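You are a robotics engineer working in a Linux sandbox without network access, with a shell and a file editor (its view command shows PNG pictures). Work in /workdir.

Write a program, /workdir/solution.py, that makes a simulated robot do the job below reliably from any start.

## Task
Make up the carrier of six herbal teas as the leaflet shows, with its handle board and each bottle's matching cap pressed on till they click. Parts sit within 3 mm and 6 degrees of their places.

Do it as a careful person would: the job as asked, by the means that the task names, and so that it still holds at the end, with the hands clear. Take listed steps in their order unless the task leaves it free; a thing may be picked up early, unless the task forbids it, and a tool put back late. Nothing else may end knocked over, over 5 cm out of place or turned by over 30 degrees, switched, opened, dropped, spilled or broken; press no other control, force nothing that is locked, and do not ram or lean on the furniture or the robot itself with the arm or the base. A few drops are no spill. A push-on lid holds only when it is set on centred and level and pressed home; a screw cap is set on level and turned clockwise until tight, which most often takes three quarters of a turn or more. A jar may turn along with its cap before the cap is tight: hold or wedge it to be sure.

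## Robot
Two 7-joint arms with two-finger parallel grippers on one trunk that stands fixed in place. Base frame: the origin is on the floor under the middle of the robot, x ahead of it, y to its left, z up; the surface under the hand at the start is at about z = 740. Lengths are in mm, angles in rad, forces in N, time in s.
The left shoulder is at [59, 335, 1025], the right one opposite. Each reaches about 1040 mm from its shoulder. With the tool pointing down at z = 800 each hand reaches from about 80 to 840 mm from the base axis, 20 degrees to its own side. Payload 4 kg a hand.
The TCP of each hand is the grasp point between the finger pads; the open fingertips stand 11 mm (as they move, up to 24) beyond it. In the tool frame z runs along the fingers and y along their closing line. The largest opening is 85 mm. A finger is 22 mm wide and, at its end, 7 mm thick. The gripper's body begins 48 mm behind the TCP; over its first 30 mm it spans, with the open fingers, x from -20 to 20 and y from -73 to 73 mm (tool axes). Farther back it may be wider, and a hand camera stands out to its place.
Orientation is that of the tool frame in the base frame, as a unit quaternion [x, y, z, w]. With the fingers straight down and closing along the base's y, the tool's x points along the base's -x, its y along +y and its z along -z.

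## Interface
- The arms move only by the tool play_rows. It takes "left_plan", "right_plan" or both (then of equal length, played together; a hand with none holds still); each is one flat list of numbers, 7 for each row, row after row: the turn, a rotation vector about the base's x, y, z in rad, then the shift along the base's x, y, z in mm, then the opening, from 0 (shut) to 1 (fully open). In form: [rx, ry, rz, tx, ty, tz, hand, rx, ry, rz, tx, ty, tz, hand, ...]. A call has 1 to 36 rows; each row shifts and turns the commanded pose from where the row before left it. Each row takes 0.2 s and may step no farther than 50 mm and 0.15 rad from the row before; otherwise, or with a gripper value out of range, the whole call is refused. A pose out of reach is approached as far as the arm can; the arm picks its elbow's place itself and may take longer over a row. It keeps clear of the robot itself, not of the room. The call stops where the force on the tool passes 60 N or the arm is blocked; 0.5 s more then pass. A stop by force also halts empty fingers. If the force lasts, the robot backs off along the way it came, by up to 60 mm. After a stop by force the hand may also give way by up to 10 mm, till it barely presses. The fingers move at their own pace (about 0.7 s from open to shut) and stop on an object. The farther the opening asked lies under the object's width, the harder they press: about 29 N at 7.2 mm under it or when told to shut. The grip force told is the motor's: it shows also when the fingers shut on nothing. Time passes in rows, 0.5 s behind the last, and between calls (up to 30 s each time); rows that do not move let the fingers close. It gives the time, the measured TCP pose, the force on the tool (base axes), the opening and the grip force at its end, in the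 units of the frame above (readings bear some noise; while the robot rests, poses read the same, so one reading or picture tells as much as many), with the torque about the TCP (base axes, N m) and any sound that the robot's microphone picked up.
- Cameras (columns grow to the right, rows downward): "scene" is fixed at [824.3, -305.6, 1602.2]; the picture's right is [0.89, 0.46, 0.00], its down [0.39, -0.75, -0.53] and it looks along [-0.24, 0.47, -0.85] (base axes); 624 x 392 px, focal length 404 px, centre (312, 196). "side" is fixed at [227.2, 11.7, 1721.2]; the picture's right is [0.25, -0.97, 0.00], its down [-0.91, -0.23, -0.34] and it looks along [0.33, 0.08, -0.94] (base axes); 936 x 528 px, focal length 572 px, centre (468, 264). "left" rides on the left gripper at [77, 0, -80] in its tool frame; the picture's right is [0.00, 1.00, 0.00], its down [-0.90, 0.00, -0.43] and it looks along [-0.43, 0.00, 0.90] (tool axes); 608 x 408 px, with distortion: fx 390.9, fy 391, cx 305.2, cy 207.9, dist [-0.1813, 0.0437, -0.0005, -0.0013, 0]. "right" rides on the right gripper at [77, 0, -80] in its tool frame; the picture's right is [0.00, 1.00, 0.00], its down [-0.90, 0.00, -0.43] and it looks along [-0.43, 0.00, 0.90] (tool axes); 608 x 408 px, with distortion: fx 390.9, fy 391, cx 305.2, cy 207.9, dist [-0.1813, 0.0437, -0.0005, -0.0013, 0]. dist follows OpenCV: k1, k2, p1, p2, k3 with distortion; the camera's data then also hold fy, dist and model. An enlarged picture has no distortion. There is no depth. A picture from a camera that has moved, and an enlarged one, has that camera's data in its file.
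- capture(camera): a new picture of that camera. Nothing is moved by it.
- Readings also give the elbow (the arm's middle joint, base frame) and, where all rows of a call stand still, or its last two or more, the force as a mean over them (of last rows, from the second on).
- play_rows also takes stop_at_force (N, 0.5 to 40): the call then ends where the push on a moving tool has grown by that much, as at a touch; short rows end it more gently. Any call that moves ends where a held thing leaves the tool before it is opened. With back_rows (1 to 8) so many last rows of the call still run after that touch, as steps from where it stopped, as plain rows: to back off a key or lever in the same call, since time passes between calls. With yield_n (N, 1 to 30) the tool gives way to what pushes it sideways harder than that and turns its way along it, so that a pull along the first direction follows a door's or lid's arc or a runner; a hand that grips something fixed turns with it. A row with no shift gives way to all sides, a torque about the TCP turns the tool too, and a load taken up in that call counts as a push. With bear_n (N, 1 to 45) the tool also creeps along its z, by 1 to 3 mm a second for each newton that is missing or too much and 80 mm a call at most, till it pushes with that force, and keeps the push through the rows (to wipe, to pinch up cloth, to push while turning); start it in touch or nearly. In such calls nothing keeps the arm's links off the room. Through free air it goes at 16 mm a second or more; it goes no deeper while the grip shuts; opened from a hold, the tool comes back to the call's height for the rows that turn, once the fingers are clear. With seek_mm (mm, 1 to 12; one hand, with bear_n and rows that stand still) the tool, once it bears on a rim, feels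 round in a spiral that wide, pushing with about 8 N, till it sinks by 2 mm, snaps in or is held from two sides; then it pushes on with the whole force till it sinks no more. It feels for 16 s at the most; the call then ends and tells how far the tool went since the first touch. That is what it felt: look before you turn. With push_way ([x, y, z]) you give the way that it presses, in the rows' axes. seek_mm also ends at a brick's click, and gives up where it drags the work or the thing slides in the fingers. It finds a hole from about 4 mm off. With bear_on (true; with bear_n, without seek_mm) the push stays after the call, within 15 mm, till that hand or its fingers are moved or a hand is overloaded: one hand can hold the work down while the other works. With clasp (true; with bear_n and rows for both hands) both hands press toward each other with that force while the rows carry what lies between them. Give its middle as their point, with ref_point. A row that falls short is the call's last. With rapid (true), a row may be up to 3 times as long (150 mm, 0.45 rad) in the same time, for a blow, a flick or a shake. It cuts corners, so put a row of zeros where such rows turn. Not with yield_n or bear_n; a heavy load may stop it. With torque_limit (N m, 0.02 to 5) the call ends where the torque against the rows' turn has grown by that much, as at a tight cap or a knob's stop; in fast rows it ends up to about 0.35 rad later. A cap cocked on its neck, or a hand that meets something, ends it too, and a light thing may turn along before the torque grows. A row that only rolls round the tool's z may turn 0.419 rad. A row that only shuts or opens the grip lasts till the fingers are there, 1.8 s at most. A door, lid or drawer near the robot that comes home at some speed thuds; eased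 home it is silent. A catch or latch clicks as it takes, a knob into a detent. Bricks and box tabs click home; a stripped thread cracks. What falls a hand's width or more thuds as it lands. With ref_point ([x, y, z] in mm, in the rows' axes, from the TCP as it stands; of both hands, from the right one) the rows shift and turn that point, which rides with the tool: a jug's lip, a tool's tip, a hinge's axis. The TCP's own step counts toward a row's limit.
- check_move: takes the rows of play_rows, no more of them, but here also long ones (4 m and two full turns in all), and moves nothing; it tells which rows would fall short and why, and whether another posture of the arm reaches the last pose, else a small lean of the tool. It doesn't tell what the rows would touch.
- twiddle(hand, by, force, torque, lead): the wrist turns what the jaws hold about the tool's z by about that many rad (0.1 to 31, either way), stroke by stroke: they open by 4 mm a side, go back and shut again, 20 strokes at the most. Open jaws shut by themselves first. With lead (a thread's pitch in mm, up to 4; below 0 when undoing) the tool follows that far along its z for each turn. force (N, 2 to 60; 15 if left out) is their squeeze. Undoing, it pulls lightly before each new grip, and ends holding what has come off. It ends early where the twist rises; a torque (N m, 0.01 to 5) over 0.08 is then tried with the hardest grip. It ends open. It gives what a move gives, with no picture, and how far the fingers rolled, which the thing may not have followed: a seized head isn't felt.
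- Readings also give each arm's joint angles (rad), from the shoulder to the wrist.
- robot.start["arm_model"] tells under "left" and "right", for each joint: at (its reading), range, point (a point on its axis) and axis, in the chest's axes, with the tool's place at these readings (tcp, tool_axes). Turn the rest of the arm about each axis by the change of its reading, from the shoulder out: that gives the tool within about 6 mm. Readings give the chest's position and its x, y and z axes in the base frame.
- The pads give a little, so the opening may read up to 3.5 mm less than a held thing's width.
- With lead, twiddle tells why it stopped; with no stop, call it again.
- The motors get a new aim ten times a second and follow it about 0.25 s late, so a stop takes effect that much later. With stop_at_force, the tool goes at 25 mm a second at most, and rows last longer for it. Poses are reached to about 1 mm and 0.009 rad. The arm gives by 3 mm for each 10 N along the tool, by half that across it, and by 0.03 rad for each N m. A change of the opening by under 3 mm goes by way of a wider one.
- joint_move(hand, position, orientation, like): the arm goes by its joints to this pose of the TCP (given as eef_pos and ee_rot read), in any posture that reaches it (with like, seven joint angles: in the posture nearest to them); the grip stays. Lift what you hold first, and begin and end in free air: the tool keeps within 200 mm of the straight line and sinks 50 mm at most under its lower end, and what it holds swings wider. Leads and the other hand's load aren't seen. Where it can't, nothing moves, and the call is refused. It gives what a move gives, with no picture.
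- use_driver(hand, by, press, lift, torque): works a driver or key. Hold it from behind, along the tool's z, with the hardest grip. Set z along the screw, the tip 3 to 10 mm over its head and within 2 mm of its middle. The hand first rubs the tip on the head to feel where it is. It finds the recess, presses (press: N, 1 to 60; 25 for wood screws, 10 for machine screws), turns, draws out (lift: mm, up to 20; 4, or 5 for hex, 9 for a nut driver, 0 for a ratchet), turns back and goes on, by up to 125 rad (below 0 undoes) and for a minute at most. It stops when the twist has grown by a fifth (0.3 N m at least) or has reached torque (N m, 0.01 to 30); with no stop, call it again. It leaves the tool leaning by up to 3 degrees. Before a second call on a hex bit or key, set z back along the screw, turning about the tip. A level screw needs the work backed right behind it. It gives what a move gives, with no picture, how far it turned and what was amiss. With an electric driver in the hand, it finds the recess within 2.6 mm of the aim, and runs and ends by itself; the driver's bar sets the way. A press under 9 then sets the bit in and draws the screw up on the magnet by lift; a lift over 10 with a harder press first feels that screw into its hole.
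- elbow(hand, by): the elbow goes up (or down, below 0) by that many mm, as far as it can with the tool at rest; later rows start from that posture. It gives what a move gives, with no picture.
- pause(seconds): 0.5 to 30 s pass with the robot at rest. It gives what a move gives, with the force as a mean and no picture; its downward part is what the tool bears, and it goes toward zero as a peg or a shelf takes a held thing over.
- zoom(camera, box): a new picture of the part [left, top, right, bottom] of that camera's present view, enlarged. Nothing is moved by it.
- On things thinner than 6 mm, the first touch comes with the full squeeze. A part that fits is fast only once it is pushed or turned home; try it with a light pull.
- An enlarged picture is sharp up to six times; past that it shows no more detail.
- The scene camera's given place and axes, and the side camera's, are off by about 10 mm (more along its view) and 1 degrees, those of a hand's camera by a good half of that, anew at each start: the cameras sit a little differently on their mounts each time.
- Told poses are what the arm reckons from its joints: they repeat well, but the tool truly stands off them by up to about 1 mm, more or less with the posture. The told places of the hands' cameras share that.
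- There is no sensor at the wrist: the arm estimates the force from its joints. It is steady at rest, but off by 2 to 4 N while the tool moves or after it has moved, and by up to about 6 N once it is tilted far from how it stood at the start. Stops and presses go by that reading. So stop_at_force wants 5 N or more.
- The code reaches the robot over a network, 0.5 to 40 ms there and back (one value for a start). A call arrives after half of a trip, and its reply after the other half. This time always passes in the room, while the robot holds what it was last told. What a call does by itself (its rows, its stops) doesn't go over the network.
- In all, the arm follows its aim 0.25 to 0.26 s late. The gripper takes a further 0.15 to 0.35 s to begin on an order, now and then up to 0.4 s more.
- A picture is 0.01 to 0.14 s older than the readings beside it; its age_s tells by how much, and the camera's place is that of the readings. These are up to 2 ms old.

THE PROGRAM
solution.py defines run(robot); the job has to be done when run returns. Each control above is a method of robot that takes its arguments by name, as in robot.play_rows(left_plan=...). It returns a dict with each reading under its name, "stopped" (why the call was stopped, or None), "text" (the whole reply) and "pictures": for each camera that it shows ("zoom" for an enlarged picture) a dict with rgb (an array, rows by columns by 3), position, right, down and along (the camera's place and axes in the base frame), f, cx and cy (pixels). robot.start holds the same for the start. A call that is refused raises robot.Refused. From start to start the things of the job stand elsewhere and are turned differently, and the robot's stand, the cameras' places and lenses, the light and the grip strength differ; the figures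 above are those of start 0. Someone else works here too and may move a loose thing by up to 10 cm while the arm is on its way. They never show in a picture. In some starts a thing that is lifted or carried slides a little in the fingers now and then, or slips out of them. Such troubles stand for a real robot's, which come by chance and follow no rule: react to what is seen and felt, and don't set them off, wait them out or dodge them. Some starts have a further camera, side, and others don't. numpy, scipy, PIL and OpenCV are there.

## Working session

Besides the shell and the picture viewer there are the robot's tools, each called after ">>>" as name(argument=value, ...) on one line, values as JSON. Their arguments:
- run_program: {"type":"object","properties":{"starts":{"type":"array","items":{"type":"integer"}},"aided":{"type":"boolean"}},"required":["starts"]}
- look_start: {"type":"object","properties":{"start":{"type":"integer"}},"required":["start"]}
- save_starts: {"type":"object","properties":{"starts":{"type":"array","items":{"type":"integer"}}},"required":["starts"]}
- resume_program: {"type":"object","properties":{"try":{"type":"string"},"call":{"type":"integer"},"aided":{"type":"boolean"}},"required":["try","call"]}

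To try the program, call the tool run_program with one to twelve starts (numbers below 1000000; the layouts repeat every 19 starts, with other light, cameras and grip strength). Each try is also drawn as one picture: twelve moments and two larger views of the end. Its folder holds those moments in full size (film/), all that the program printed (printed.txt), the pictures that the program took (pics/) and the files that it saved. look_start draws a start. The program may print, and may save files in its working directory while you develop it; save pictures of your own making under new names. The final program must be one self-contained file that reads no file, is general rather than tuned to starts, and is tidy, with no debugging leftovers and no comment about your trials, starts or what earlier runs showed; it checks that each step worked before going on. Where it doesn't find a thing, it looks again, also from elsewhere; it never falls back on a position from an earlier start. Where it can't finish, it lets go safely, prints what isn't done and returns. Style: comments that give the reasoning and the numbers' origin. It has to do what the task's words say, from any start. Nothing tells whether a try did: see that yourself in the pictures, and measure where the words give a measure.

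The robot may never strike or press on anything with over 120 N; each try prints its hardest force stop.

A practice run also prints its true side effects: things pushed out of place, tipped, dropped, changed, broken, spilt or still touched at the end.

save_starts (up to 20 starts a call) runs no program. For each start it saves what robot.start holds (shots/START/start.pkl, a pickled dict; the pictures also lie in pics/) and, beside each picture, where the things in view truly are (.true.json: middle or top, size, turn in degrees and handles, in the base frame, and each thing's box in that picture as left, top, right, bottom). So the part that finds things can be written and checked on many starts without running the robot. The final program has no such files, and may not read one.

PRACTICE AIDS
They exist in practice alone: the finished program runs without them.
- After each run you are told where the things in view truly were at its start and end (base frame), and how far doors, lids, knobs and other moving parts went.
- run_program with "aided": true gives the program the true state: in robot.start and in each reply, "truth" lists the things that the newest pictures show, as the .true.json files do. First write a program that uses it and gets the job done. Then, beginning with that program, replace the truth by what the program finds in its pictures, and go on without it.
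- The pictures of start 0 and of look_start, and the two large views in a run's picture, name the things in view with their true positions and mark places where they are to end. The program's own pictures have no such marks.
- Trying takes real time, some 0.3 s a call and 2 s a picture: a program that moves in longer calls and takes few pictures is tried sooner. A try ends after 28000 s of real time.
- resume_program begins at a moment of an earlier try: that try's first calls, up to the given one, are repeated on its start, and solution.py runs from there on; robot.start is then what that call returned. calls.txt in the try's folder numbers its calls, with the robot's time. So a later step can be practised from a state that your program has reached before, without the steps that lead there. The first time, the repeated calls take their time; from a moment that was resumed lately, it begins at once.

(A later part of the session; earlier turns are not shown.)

>>> run_program(starts=[107,108,109,110,111,112,113,114,115,116,117,121])

```text
start 107: the program ran to its end; ended at 534 s after 352 calls; force stops 0; side effects: none; picture: runs/031_start107/film.png
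truly, at the start (base frame, mm): wooden bottle carrier middle [617.0, 123.0, 771.0], turned -96.0 degrees; short divider middle [749.0, -35.0, 777.0], turned 0.0 degrees; short divider middle [749.0, -75.0, 777.0], turned 0.0 degrees; yellow tea bottle middle [437.0, 228.0, 802.0], turned -52.0 degrees; yellow tea bottle middle [723.0, 395.0, 802.0], turned 28.0 degrees; red tea bottle middle [744.0, 243.0, 802.0], turned 57.0 degrees; red tea bottle middle [622.0, 394.0, 802.0], turned 21.0 degrees; green tea bottle middle [659.0, 310.0, 802.0], turned 14.0 degrees; green tea bottle middle [499.0, 388.0, 802.0], turned -46.0 degrees; handle board middle [749.0, -115.0, 829.0], turned 0.0 degrees; yellow bottle cap middle [498.0, 66.0, 747.0], turned 107.0 degrees; yellow bottle cap middle [444.0, -63.0, 747.0], turned 86.0 degrees; red bottle cap middle [583.0, -35.0, 747.0], turned 56.0 degrees; red bottle cap middle [508.0, -77.0, 747.0], turned 105.0 degrees; green bottle cap middle [612.0, -215.0, 747.0], turned 73.0 degrees; green bottle cap middle [619.0, -135.0, 747.0], turned 75.0 degrees
truly, at the end (base frame, mm): wooden bottle carrier middle [617.0, 123.0, 771.0], turned -96.0 degrees; short divider middle [620.0, 153.0, 781.0], turned -6.0 degrees; short divider middle [614.0, 93.0, 781.0], turned -6.0 degrees; yellow tea bottle middle [654.0, 179.0, 810.0], turned -51.0 degrees; yellow tea bottle middle [594.0, 184.0, 810.0], turned 22.0 degrees; red tea bottle middle [648.0, 120.0, 810.0], turned 51.0 degrees; red tea bottle middle [589.0, 125.0, 810.0], turned 15.0 degrees; green tea bottle middle [581.0, 67.0, 810.0], turned 16.0 degrees; green tea bottle middle [641.0, 60.0, 810.0], turned -52.0 degrees; handle board middle [617.0, 123.0, 833.0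], turned 84.0 degrees; yellow bottle cap middle [594.0, 184.0, 868.0], turned 100.0 degrees; yellow bottle cap middle [654.0, 179.0, 868.0], turned 88.0 degrees; red bottle cap middle [589.0, 125.0, 868.0], turned 14.0 degrees; red bottle cap middle [648.0, 120.0, 868.0], turned 99.0 degrees; green bottle cap middle [581.0, 67.0, 868.0], turned 92.0 degrees; green bottle cap middle [641.0, 60.0, 868.0], turned 69.0 degrees
Setback: the green cap has been moved
Done

start 108: the program ran to its end; ended at 1636 s after 920 calls; force stops 0; side effects: none; picture: runs/031_start108/film.png
truly, at the start (base frame, mm): wooden bottle carrier middle [681.0, 136.0, 771.0], turned -97.0 degrees; short divider middle [749.0, -35.0, 777.0], turned 0.0 degrees; short divider middle [749.0, -75.0, 777.0], turned 0.0 degrees; yellow tea bottle middle [458.0, 267.0, 802.0], turned -19.0 degrees; yellow tea bottle middle [712.0, 389.0, 802.0], turned 50.0 degrees; red tea bottle middle [716.0, 293.0, 802.0], turned 40.0 degrees; red tea bottle middle [607.0, 401.0, 802.0], turned -1.0 degrees; green tea bottle middle [545.0, 180.0, 802.0], turned -28.0 degrees; green tea bottle middle [538.0, 293.0, 802.0], turned -7.0 degrees; handle board middle [749.0, -115.0, 829.0], turned 0.0 degrees; yellow bottle cap middle [544.0, 84.0, 747.0], turned 98.0 degrees; yellow bottle cap middle [406.0, -144.0, 747.0], turned 78.0 degrees; red bottle cap middle [426.0, -28.0, 747.0], turned 112.0 degrees; red bottle cap middle [523.0, -58.0, 747.0], turned 57.0 degrees; green bottle cap middle [509.0, -121.0, 747.0], turned 85.0 degrees; green bottle cap middle [637.0, -35.0, 747.0], turned 102.0 degrees
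truly, at the end (base frame, mm): wooden bottle carrier middle [681.0, 136.0, 771.0], turned -97.0 degrees; short divider middle [685.0, 165.0, 781.0], turned -7.0 degrees; short divider middle [677.0, 106.0, 781.0], turned -7.0 degrees; yellow tea bottle middle [718.0, 192.0, 810.0], turned -18.0 degrees; yellow tea bottle middle [658.0, 198.0, 810.0], turned 44.0 degrees; red tea bottle middle [710.0, 132.0, 810.0], turned 29.0 degrees; red tea bottle middle [651.0, 139.0, 810.0], turned -34.0 degrees; green tea bottle middle [555.0, -200.0, 802.0], turned -58.0 degrees; green tea bottle middle [704.0, 73.0, 810.0], turned -13.0 degrees; handle board middle [681.0, 136.0, 833.0], turned 83.0 degrees; yellow bottle cap middle [544.0, 84.0, 747.0], turned 98.0 degrees; yellow bottle cap middle [406.0, -144.0, 747.0], turned 78.0 degrees; red bottle cap middle [426.0, -28.0, 747.0], turned 112.0 degrees; red bottle cap middle [523.0, -58.0, 747.0], turned 57.0 degrees; green bottle cap middle [509.0, -121.0, 747.0], turned 85.0 degrees; green bottle cap middle [637.0, -35.0, 747.0], turned 102.0 degrees
Setback: the red bottle has slipped out
Setback: the green bottle has slipped out
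Setback: no green bottle was found
Setback: no green bottle was found
Setback: no green bottle was found
Not done: 1 green bottle, 2 yellow cap, 2 red cap, 2 green cap

start 109: the program ran to its end; ended at 639 s after 412 calls; force stops 0; side effects: none; picture: runs/031_start109/film.png
truly, at the start (base frame, mm): wooden bottle carrier middle [685.0, 113.0, 771.0], turned -87.0 degrees; short divider middle [749.0, -35.0, 777.0], turned 0.0 degrees; short divider middle [749.0, -75.0, 777.0], turned 0.0 degrees; yellow tea bottle middle [412.0, 182.0, 802.0], turned -24.0 degrees; yellow tea bottle middle [718.0, 412.0, 802.0], turned 33.0 degrees; red tea bottle middle [710.0, 326.0, 802.0], turned 34.0 degrees; red tea bottle middle [618.0, 388.0, 802.0], turned 6.0 degrees; green tea bottle middle [543.0, 168.0, 802.0], turned 34.0 degrees; green tea bottle middle [517.0, 298.0, 802.0], turned -6.0 degrees; handle board middle [749.0, -115.0, 829.0], turned 0.0 degrees; yellow bottle cap middle [571.0, 76.0, 747.0], turned 57.0 degrees; yellow bottle cap middle [416.0, -120.0, 747.0], turned 63.0 degrees; red bottle cap middle [414.0, -39.0, 747.0], turned 68.0 degrees; red bottle cap middle [501.0, -80.0, 747.0], turned 65.0 degrees; green bottle cap middle [637.0, -187.0, 747.0], turned 108.0 degrees; green bottle cap middle [636.0, -68.0, 747.0], turned 70.0 degrees
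truly, at the end (base frame, mm): wooden bottle carrier middle [685.0, 113.0, 771.0], turned -87.0 degrees; short divider middle [683.0, 142.0, 781.0], turned 3.0 degrees; short divider middle [687.0, 83.0, 781.0], turned 3.0 degrees; yellow tea bottle middle [711.0, 174.0, 810.0], turned -13.0 degrees; yellow tea bottle middle [651.0, 171.0, 810.0], turned -8.0 degrees; red tea bottle middle [654.0, 111.0, 810.0], turned 37.0 degrees; red tea bottle middle [714.0, 115.0, 810.0], turned 10.0 degrees; green tea bottle middle [658.0, 51.0, 810.0], turned 37.0 degrees; green tea bottle middle [718.0, 55.0, 810.0], turned -11.0 degrees; handle board middle [685.0, 113.0, 833.0], turned 93.0 degrees; yellow bottle cap middle [651.0, 171.0, 868.0], turned 59.0 degrees; yellow bottle cap middle [711.0, 174.0, 868.0], turned 67.0 degrees; red bottle cap middle [714.0, 115.0, 868.0], turned 72.0 degrees; red bottle cap middle [654.0, 111.0, 868.0], turned 84.0 degrees; green bottle cap middle [658.0, 51.0, 868.0], turned 119.0 degrees; green bottle cap middle [718.0, 55.0, 868.0], turned 43.0 degrees
Setback: the divider has slipped out
Setback: the divider has slipped out
Setback: the red cap has slipped out
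Setback: the arm fell short
Done

start 110: the program ran to its end; ended at 1119 s after 672 calls; force stops 0; side effects: none; picture: runs/031_start110/film.png
truly, at the start (base frame, mm): wooden bottle carrier middle [673.0, 135.0, 771.0], turned -95.0 degrees; short divider middle [749.0, -35.0, 777.0], turned 0.0 degrees; short divider middle [749.0, -75.0, 777.0], turned 0.0 degrees; yellow tea bottle middle [540.0, 230.0, 802.0], turned -65.0 degrees; yellow tea bottle middle [759.0, 389.0, 802.0], turned 42.0 degrees; red tea bottle middle [726.0, 303.0, 802.0], turned 6.0 degrees; red tea bottle middle [628.0, 373.0, 802.0], turned 21.0 degrees; green tea bottle middle [649.0, 280.0, 802.0], turned 8.0 degrees; green tea bottle middle [486.0, 387.0, 802.0], turned -5.0 degrees; handle board middle [749.0, -115.0, 829.0], turned 0.0 degrees; yellow bottle cap middle [540.0, 35.0, 747.0], turned 86.0 degrees; yellow bottle cap middle [439.0, -125.0, 747.0], turned 102.0 degrees; red bottle cap middle [402.0, 3.0, 747.0], turned 65.0 degrees; red bottle cap middle [557.0, -30.0, 747.0], turned 107.0 degrees; green bottle cap middle [527.0, -158.0, 747.0], turned 81.0 degrees; green bottle cap middle [592.0, -106.0, 747.0], turned 83.0 degrees
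truly, at the end (base frame, mm): wooden bottle carrier middle [673.0, 134.0, 771.0], turned -95.0 degrees; short divider middle [676.0, 165.0, 781.0], turned -5.0 degrees; short divider middle [671.0, 105.0, 781.0], turned -6.0 degrees; yellow tea bottle middle [649.0, 198.0, 810.0], turned -70.0 degrees; yellow tea bottle middle [709.0, 191.0, 810.0], turned 44.0 degrees; red tea bottle middle [644.0, 137.0, 810.0], turned 1.0 degrees; red tea bottle middle [704.0, 132.0, 810.0], turned 16.0 degrees; green tea bottle middle [698.0, 72.0, 810.0], turned 8.0 degrees; green tea bottle middle [638.0, 77.0, 810.0], turned -158.0 degrees; handle board middle [673.0, 134.0, 833.0], turned 85.0 degrees; yellow bottle cap middle [649.0, 198.0, 868.0], turned 119.0 degrees; yellow bottle cap middle [709.0, 191.0, 868.0], turned 108.0 degrees; red bottle cap middle [704.0, 132.0, 868.0], turned 59.0 degrees; red bottle cap middle [644.0, 137.0, 868.0], turned 110.0 degrees; green bottle cap middle [698.0, 72.0, 868.0], turned 67.0 degrees; green bottle cap middle [638.0, 77.0, 868.0], turned 86.0 degrees
Setback: the yellow bottle has slipped out
Setback: the green bottle has slipped out
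Setback: no green bottle stands ready
Setback: the green bottle has slipped out
Setback: the arm fell short
Setback: the green bottle has slipped out
Setback: the yellow cap has been moved
Done

start 111: the program ran to its end; ended at 537 s after 345 calls; force stops 0; side effects: none; picture: runs/031_start111/film.png
truly, at the start (base frame, mm): wooden bottle carrier middle [616.0, 120.0, 771.0], turned -84.0 degrees; short divider middle [749.0, -35.0, 777.0], turned 0.0 degrees; short divider middle [749.0, -75.0, 777.0], turned 0.0 degrees; yellow tea bottle middle [538.0, 296.0, 802.0], turned -16.0 degrees; yellow tea bottle middle [736.0, 383.0, 802.0], turned 26.0 degrees; red tea bottle middle [787.0, 241.0, 802.0], turned 10.0 degrees; red tea bottle middle [630.0, 386.0, 802.0], turned 6.0 degrees; green tea bottle middle [673.0, 293.0, 802.0], turned -3.0 degrees; green tea bottle middle [509.0, 385.0, 802.0], turned 11.0 degrees; handle board middle [749.0, -115.0, 829.0], turned 0.0 degrees; yellow bottle cap middle [482.0, 48.0, 747.0], turned 112.0 degrees; yellow bottle cap middle [475.0, -178.0, 747.0], turned 74.0 degrees; red bottle cap middle [385.0, -15.0, 747.0], turned 74.0 degrees; red bottle cap middle [520.0, -92.0, 747.0], turned 99.0 degrees; green bottle cap middle [707.0, -163.0, 747.0], turned 101.0 degrees; green bottle cap middle [482.0, -25.0, 747.0], turned 79.0 degrees
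truly, at the end (base frame, mm): wooden bottle carrier middle [616.0, 120.0, 771.0], turned -84.0 degrees; short divider middle [613.0, 149.0, 781.0], turned 6.0 degrees; short divider middle [619.0, 90.0, 781.0], turned 6.0 degrees; yellow tea bottle middle [640.0, 181.0, 810.0], turned -2.0 degrees; yellow tea bottle middle [580.0, 176.0, 810.0], turned 32.0 degrees; red tea bottle middle [646.0, 123.0, 810.0], turned 17.0 degrees; red tea bottle middle [587.0, 117.0, 810.0], turned 13.0 degrees; green tea bottle middle [591.0, 58.0, 810.0], turned 3.0 degrees; green tea bottle middle [652.0, 63.0, 810.0], turned 17.0 degrees; handle board middle [616.0, 120.0, 833.0], turned 96.0 degrees; yellow bottle cap middle [580.0, 176.0, 868.0], turned 156.0 degrees; yellow bottle cap middle [640.0, 181.0, 868.0], turned 80.0 degrees; red bottle cap middle [646.0, 123.0, 868.0], turned 80.0 degrees; red bottle cap middle [587.0, 117.0, 868.0], turned 128.0 degrees; green bottle cap middle [591.0, 58.0, 868.0], turned -170.0 degrees; green bottle cap middle [652.0, 63.0, 868.0], turned 85.0 degrees
Done

start 112: the program ran to its end; ended at 533 s after 353 calls; force stops 0; side effects: none; picture: runs/031_start112/film.png
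truly, at the start (base frame, mm): wooden bottle carrier middle [614.0, 106.0, 771.0], turned -87.0 degrees; short divider middle [749.0, -35.0, 777.0], turned 0.0 degrees; short divider middle [749.0, -75.0, 777.0], turned 0.0 degrees; yellow tea bottle middle [468.0, 211.0, 802.0], turned -65.0 degrees; yellow tea bottle middle [746.0, 387.0, 802.0], turned 32.0 degrees; red tea bottle middle [735.0, 292.0, 802.0], turned 47.0 degrees; red tea bottle middle [656.0, 405.0, 802.0], turned 9.0 degrees; green tea bottle middle [624.0, 315.0, 802.0], turned -9.0 degrees; green tea bottle middle [400.0, 323.0, 802.0], turned -27.0 degrees; handle board middle [749.0, -115.0, 829.0], turned 0.0 degrees; yellow bottle cap middle [482.0, 78.0, 747.0], turned 81.0 degrees; yellow bottle cap middle [508.0, -203.0, 747.0], turned 67.0 degrees; red bottle cap middle [396.0, -48.0, 747.0], turned 103.0 degrees; red bottle cap middle [466.0, 10.0, 747.0], turned 68.0 degrees; green bottle cap middle [478.0, -114.0, 747.0], turned 122.0 degrees; green bottle cap middle [594.0, -72.0, 747.0], turned 94.0 degrees
truly, at the end (base frame, mm): wooden bottle carrier middle [613.0, 105.0, 771.0], turned -87.0 degrees; short divider middle [612.0, 135.0, 781.0], turned 3.0 degrees; short divider middle [615.0, 75.0, 781.0], turned 3.0 degrees; yellow tea bottle middle [581.0, 163.0, 810.0], turned -62.0 degrees; yellow tea bottle middle [640.0, 166.0, 810.0], turned 43.0 degrees; red tea bottle middle [645.0, 106.0, 810.0], turned 51.0 degrees; red tea bottle middle [584.0, 103.0, 810.0], turned -25.0 degrees; green tea bottle middle [587.0, 43.0, 810.0], turned -6.0 degrees; green tea bottle middle [647.0, 47.0, 810.0], turned -24.0 degrees; handle board middle [613.0, 105.0, 833.0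], turned 93.0 degrees; yellow bottle cap middle [581.0, 163.0, 868.0], turned 39.0 degrees; yellow bottle cap middle [640.0, 166.0, 868.0], turned 71.0 degrees; red bottle cap middle [645.0, 106.0, 868.0], turned 99.0 degrees; red bottle cap middle [584.0, 103.0, 868.0], turned 80.0 degrees; green bottle cap middle [647.0, 47.0, 868.0], turned 141.0 degrees; green bottle cap middle [587.0, 43.0, 868.0], turned 86.0 degrees
Setback: the red cap has been moved
Done

start 113: the program ran to its end; ended at 504 s after 333 calls; force stops 0; side effects: none; picture: runs/031_start113/film.png
truly, at the start (base frame, mm): wooden bottle carrier middle [654.0, 122.0, 771.0], turned -100.0 degrees; short divider middle [749.0, -35.0, 777.0], turned 0.0 degrees; short divider middle [749.0, -75.0, 777.0], turned 0.0 degrees; yellow tea bottle middle [507.0, 275.0, 802.0], turned -3.0 degrees; yellow tea bottle middle [712.0, 384.0, 802.0], turned 65.0 degrees; red tea bottle middle [719.0, 294.0, 802.0], turned 18.0 degrees; red tea bottle middle [616.0, 382.0, 802.0], turned 24.0 degrees; green tea bottle middle [618.0, 295.0, 802.0], turned 11.0 degrees; green tea bottle middle [468.0, 389.0, 802.0], turned 13.0 degrees; handle board middle [749.0, -115.0, 829.0], turned 0.0 degrees; yellow bottle cap middle [481.0, 82.0, 747.0], turned 62.0 degrees; yellow bottle cap middle [413.0, -49.0, 747.0], turned 89.0 degrees; red bottle cap middle [505.0, -135.0, 747.0], turned 90.0 degrees; red bottle cap middle [577.0, -21.0, 747.0], turned 84.0 degrees; green bottle cap middle [658.0, -191.0, 747.0], turned 104.0 degrees; green bottle cap middle [513.0, -57.0, 747.0], turned 124.0 degrees
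truly, at the end (base frame, mm): wooden bottle carrier middle [654.0, 122.0, 771.0], turned -100.0 degrees; short divider middle [659.0, 151.0, 781.0], turned -10.0 degrees; short divider middle [649.0, 92.0, 781.0], turned -10.0 degrees; yellow tea bottle middle [635.0, 186.0, 810.0], turned -14.0 degrees; yellow tea bottle middle [694.0, 175.0, 810.0], turned 62.0 degrees; red tea bottle middle [625.0, 128.0, 810.0], turned 8.0 degrees; red tea bottle middle [685.0, 116.0, 810.0], turned 13.0 degrees; green tea bottle middle [615.0, 68.0, 810.0], turned 8.0 degrees; green tea bottle middle [673.0, 58.0, 810.0], turned 3.0 degrees; handle board middle [654.0, 122.0, 833.0], turned 80.0 degrees; yellow bottle cap middle [694.0, 175.0, 868.0], turned 60.0 degrees; yellow bottle cap middle [635.0, 186.0, 868.0], turned 87.0 degrees; red bottle cap middle [685.0, 116.0, 868.0], turned 79.0 degrees; red bottle cap middle [625.0, 128.0, 868.0], turned 51.0 degrees; green bottle cap middle [615.0, 68.0, 868.0], turned 116.0 degrees; green bottle cap middle [673.0, 58.0, 868.0], turned 114.0 degrees
Done

start 114: the program ran to its end; ended at 498 s after 331 calls; force stops 0; side effects: none; picture: runs/031_start114/film.png
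truly, at the start (base frame, mm): wooden bottle carrier middle [632.0, 126.0, 771.0], turned -95.0 degrees; short divider middle [749.0, -35.0, 777.0], turned 0.0 degrees; short divider middle [749.0, -75.0, 777.0], turned 0.0 degrees; yellow tea bottle middle [445.0, 190.0, 802.0], turned -4.0 degrees; yellow tea bottle middle [738.0, 405.0, 802.0], turned 34.0 degrees; red tea bottle middle [720.0, 289.0, 802.0], turned 9.0 degrees; red tea bottle middle [521.0, 288.0, 802.0], turned 50.0 degrees; green tea bottle middle [630.0, 303.0, 802.0], turned -11.0 degrees; green tea bottle middle [506.0, 373.0, 802.0], turned 14.0 degrees; handle board middle [749.0, -115.0, 829.0], turned 0.0 degrees; yellow bottle cap middle [575.0, -34.0, 747.0], turned 62.0 degrees; yellow bottle cap middle [444.0, -34.0, 747.0], turned 71.0 degrees; red bottle cap middle [503.0, -118.0, 747.0], turned 108.0 degrees; red bottle cap middle [514.0, -30.0, 747.0], turned 90.0 degrees; green bottle cap middle [626.0, -197.0, 747.0], turned 119.0 degrees; green bottle cap middle [599.0, -121.0, 747.0], turned 93.0 degrees
truly, at the end (base frame, mm): wooden bottle carrier middle [632.0, 126.0, 771.0], turned -95.0 degrees; short divider middle [635.0, 157.0, 781.0], turned -5.0 degrees; short divider middle [630.0, 97.0, 781.0], turned -5.0 degrees; yellow tea bottle middle [667.0, 183.0, 810.0], turned -1.0 degrees; yellow tea bottle middle [607.0, 188.0, 810.0], turned -17.0 degrees; red tea bottle middle [603.0, 129.0, 810.0], turned 3.0 degrees; red tea bottle middle [662.0, 123.0, 810.0], turned 44.0 degrees; green tea bottle middle [657.0, 65.0, 810.0], turned -16.0 degrees; green tea bottle middle [597.0, 70.0, 810.0], turned 8.0 degrees; handle board middle [632.0, 126.0, 833.0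], turned 85.0 degrees; yellow bottle cap middle [607.0, 188.0, 868.0], turned 35.0 degrees; yellow bottle cap middle [667.0, 183.0, 868.0], turned 75.0 degrees; red bottle cap middle [603.0, 129.0, 868.0], turned 110.0 degrees; red bottle cap middle [662.0, 123.0, 868.0], turned 84.0 degrees; green bottle cap middle [597.0, 70.0, 868.0], turned 122.0 degrees; green bottle cap middle [657.0, 65.0, 868.0], turned 88.0 degrees
Done

start 115: the program ran to its end; ended at 536 s after 354 calls; force stops 0; side effects: none; picture: runs/031_start115/film.png
truly, at the start (base frame, mm): wooden bottle carrier middle [700.0, 107.0, 771.0], turned -82.0 degrees; short divider middle [749.0, -35.0, 777.0], turned 0.0 degrees; short divider middle [749.0, -75.0, 777.0], turned 0.0 degrees; yellow tea bottle middle [548.0, 186.0, 802.0], turned -64.0 degrees; yellow tea bottle middle [721.0, 387.0, 802.0], turned 47.0 degrees; red tea bottle middle [752.0, 296.0, 802.0], turned 30.0 degrees; red tea bottle middle [617.0, 420.0, 802.0], turned 1.0 degrees; green tea bottle middle [664.0, 280.0, 802.0], turned 4.0 degrees; green tea bottle middle [461.0, 271.0, 802.0], turned -7.0 degrees; handle board middle [749.0, -115.0, 829.0], turned 0.0 degrees; yellow bottle cap middle [577.0, 47.0, 747.0], turned 78.0 degrees; yellow bottle cap middle [503.0, -189.0, 747.0], turned 97.0 degrees; red bottle cap middle [526.0, -113.0, 747.0], turned 79.0 degrees; red bottle cap middle [404.0, 82.0, 747.0], turned 116.0 degrees; green bottle cap middle [667.0, -163.0, 747.0], turned 61.0 degrees; green bottle cap middle [492.0, -13.0, 747.0], turned 80.0 degrees
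truly, at the end (base frame, mm): wooden bottle carrier middle [700.0, 107.0, 771.0], turned -82.0 degrees; short divider middle [696.0, 137.0, 781.0], turned 7.0 degrees; short divider middle [704.0, 78.0, 781.0], turned 8.0 degrees; yellow tea bottle middle [722.0, 171.0, 810.0], turned -49.0 degrees; yellow tea bottle middle [664.0, 163.0, 810.0], turned 54.0 degrees; red tea bottle middle [730.0, 112.0, 810.0], turned 37.0 degrees; red tea bottle middle [670.0, 103.0, 810.0], turned -28.0 degrees; green tea bottle middle [678.0, 44.0, 810.0], turned 12.0 degrees; green tea bottle middle [737.0, 52.0, 810.0], turned -7.0 degrees; handle board middle [700.0, 107.0, 833.0], turned -82.0 degrees; yellow bottle cap middle [664.0, 163.0, 868.0], turned 105.0 degrees; yellow bottle cap middle [722.0, 171.0, 868.0], turned 117.0 degrees; red bottle cap middle [670.0, 103.0, 868.0], turned 95.0 degrees; red bottle cap middle [730.0, 112.0, 868.0], turned 124.0 degrees; green bottle cap middle [678.0, 44.0, 868.0], turned 61.0 degrees; green bottle cap middle [737.0, 52.0, 868.0], turned 87.0 degrees
Done

start 116: the program ran to its end; ended at 504 s after 326 calls; force stops 0; side effects: none; picture: runs/031_start116/film.png
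truly, at the start (base frame, mm): wooden bottle carrier middle [650.0, 115.0, 771.0], turned -83.0 degrees; short divider middle [749.0, -35.0, 777.0], turned 0.0 degrees; short divider middle [749.0, -75.0, 777.0], turned 0.0 degrees; yellow tea bottle middle [483.0, 254.0, 802.0], turned -5.0 degrees; yellow tea bottle middle [751.0, 410.0, 802.0], turned 55.0 degrees; red tea bottle middle [721.0, 323.0, 802.0], turned 9.0 degrees; red tea bottle middle [643.0, 386.0, 802.0], turned 6.0 degrees; green tea bottle middle [554.0, 278.0, 802.0], turned -5.0 degrees; green tea bottle middle [476.0, 330.0, 802.0], turned 0.0 degrees; handle board middle [749.0, -115.0, 829.0], turned 0.0 degrees; yellow bottle cap middle [600.0, -35.0, 747.0], turned 95.0 degrees; yellow bottle cap middle [435.0, -178.0, 747.0], turned 66.0 degrees; red bottle cap middle [410.0, -11.0, 747.0], turned 74.0 degrees; red bottle cap middle [505.0, 44.0, 747.0], turned 58.0 degrees; green bottle cap middle [552.0, -187.0, 747.0], turned 98.0 degrees; green bottle cap middle [474.0, -36.0, 747.0], turned 102.0 degrees
truly, at the end (base frame, mm): wooden bottle carrier middle [650.0, 115.0, 771.0], turned -83.0 degrees; short divider middle [646.0, 144.0, 781.0], turned 8.0 degrees; short divider middle [653.0, 85.0, 781.0], turned 7.0 degrees; yellow tea bottle middle [672.0, 178.0, 810.0], turned 10.0 degrees; yellow tea bottle middle [610.0, 172.0, 810.0], turned 17.0 degrees; red tea bottle middle [680.0, 119.0, 810.0], turned 16.0 degrees; red tea bottle middle [620.0, 110.0, 810.0], turned 16.0 degrees; green tea bottle middle [628.0, 51.0, 810.0], turned 3.0 degrees; green tea bottle middle [688.0, 59.0, 810.0], turned 13.0 degrees; handle board middle [650.0, 115.0, 833.0], turned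 98.0 degrees; yellow bottle cap middle [610.0, 172.0, 868.0], turned 43.0 degrees; yellow bottle cap middle [672.0, 178.0, 868.0], turned 74.0 degrees; red bottle cap middle [620.0, 110.0, 868.0], turned 90.0 degrees; red bottle cap middle [680.0, 119.0, 868.0], turned 65.0 degrees; green bottle cap middle [688.0, 59.0, 868.0], turned 106.0 degrees; green bottle cap middle [628.0, 51.0, 868.0], turned 118.0 degrees
Done

start 117: the program ran to its end; ended at 503 s after 328 calls; force stops 0; side effects: none; picture: runs/031_start117/film.png
truly, at the start (base frame, mm): wooden bottle carrier middle [671.0, 121.0, 771.0], turned -102.0 degrees; short divider middle [749.0, -35.0, 777.0], turned 0.0 degrees; short divider middle [749.0, -75.0, 777.0], turned 0.0 degrees; yellow tea bottle middle [460.0, 211.0, 802.0], turned -3.0 degrees; yellow tea bottle middle [804.0, 373.0, 802.0], turned 43.0 degrees; red tea bottle middle [710.0, 314.0, 802.0], turned 27.0 degrees; red tea bottle middle [609.0, 375.0, 802.0], turned -5.0 degrees; green tea bottle middle [535.0, 173.0, 802.0], turned 19.0 degrees; green tea bottle middle [538.0, 290.0, 802.0], turned 15.0 degrees; handle board middle [749.0, -115.0, 829.0], turned 0.0 degrees; yellow bottle cap middle [467.0, 60.0, 747.0], turned 115.0 degrees; yellow bottle cap middle [436.0, -117.0, 747.0], turned 91.0 degrees; red bottle cap middle [410.0, -50.0, 747.0], turned 52.0 degrees; red bottle cap middle [546.0, -23.0, 747.0], turned 91.0 degrees; green bottle cap middle [514.0, -181.0, 747.0], turned 124.0 degrees; green bottle cap middle [588.0, -136.0, 747.0], turned 92.0 degrees
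truly, at the end (base frame, mm): wooden bottle carrier middle [671.0, 121.0, 771.0], turned -102.0 degrees; short divider middle [677.0, 151.0, 781.0], turned -12.0 degrees; short divider middle [665.0, 92.0, 781.0], turned -11.0 degrees; yellow tea bottle middle [712.0, 174.0, 810.0], turned -7.0 degrees; yellow tea bottle middle [654.0, 186.0, 810.0], turned 32.0 degrees; red tea bottle middle [642.0, 127.0, 810.0], turned 15.0 degrees; red tea bottle middle [700.0, 115.0, 810.0], turned -16.0 degrees; green tea bottle middle [632.0, 69.0, 810.0], turned 16.0 degrees; green tea bottle middle [690.0, 56.0, 810.0], turned 4.0 degrees; handle board middle [671.0, 121.0, 833.0], turned 78.0 degrees; yellow bottle cap middle [712.0, 174.0, 868.0], turned 112.0 degrees; yellow bottle cap middle [654.0, 186.0, 868.0], turned 117.0 degrees; red bottle cap middle [642.0, 127.0, 868.0], turned 47.0 degrees; red bottle cap middle [700.0, 115.0, 868.0], turned 79.0 degrees; green bottle cap middle [690.0, 56.0, 868.0], turned 112.0 degrees; green bottle cap middle [632.0, 69.0, 868.0], turned 88.0 degrees
Done

start 121: the program ran to its end; ended at 1375 s after 810 calls; force stops 0; side effects: none; picture: runs/031_start121/film.png
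truly, at the start (base frame, mm): wooden bottle carrier middle [697.0, 129.0, 771.0], turned -83.0 degrees; short divider middle [749.0, -35.0, 777.0], turned 0.0 degrees; short divider middle [749.0, -75.0, 777.0], turned 0.0 degrees; yellow tea bottle middle [437.0, 212.0, 802.0], turned -59.0 degrees; yellow tea bottle middle [736.0, 391.0, 802.0], turned 37.0 degrees; red tea bottle middle [715.0, 305.0, 802.0], turned 41.0 degrees; red tea bottle middle [628.0, 425.0, 802.0], turned 4.0 degrees; green tea bottle middle [571.0, 285.0, 802.0], turned 15.0 degrees; green tea bottle middle [450.0, 358.0, 802.0], turned 11.0 degrees; handle board middle [749.0, -115.0, 829.0], turned 0.0 degrees; yellow bottle cap middle [495.0, 55.0, 747.0], turned 127.0 degrees; yellow bottle cap middle [480.0, -158.0, 747.0], turned 103.0 degrees; red bottle cap middle [407.0, -6.0, 747.0], turned 113.0 degrees; red bottle cap middle [501.0, -42.0, 747.0], turned 78.0 degrees; green bottle cap middle [591.0, -202.0, 747.0], turned 128.0 degrees; green bottle cap middle [591.0, -96.0, 747.0], turned 55.0 degrees
truly, at the end (base frame, mm): wooden bottle carrier middle [697.0, 129.0, 771.0], turned -83.0 degrees; short divider middle [693.0, 159.0, 781.0], turned 7.0 degrees; short divider middle [701.0, 99.0, 781.0], turned 7.0 degrees; yellow tea bottle middle [661.0, 185.0, 810.0], turned -59.0 degrees; yellow tea bottle middle [719.0, 194.0, 810.0], turned 48.0 degrees; red tea bottle middle [729.0, 133.0, 810.0], turned 99.0 degrees; red tea bottle middle [667.0, 126.0, 810.0], turned 146.0 degrees; green tea bottle middle [675.0, 66.0, 810.0], turned 22.0 degrees; green tea bottle middle [734.0, 74.0, 810.0], turned 11.0 degrees; handle board middle [697.0, 129.0, 833.0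], turned -83.0 degrees; yellow bottle cap middle [661.0, 185.0, 868.0], turned 127.0 degrees; yellow bottle cap middle [719.0, 194.0, 868.0], turned 110.0 degrees; red bottle cap middle [667.0, 126.0, 868.0], turned 128.0 degrees; red bottle cap middle [729.0, 133.0, 868.0], turned 83.0 degrees; green bottle cap middle [675.0, 66.0, 868.0], turned 144.0 degrees; green bottle cap middle [734.0, 74.0, 868.0], turned 62.0 degrees
Setback: the yellow bottle has slipped out
Setback: no yellow bottle stands ready
Setback: there is no room to grip the red bottle
Setback: the red bottle has slipped out
Setback: the arm fell short
Setback: there is no room to grip the red bottle
Setback: the red bottle has slipped out
Done
```

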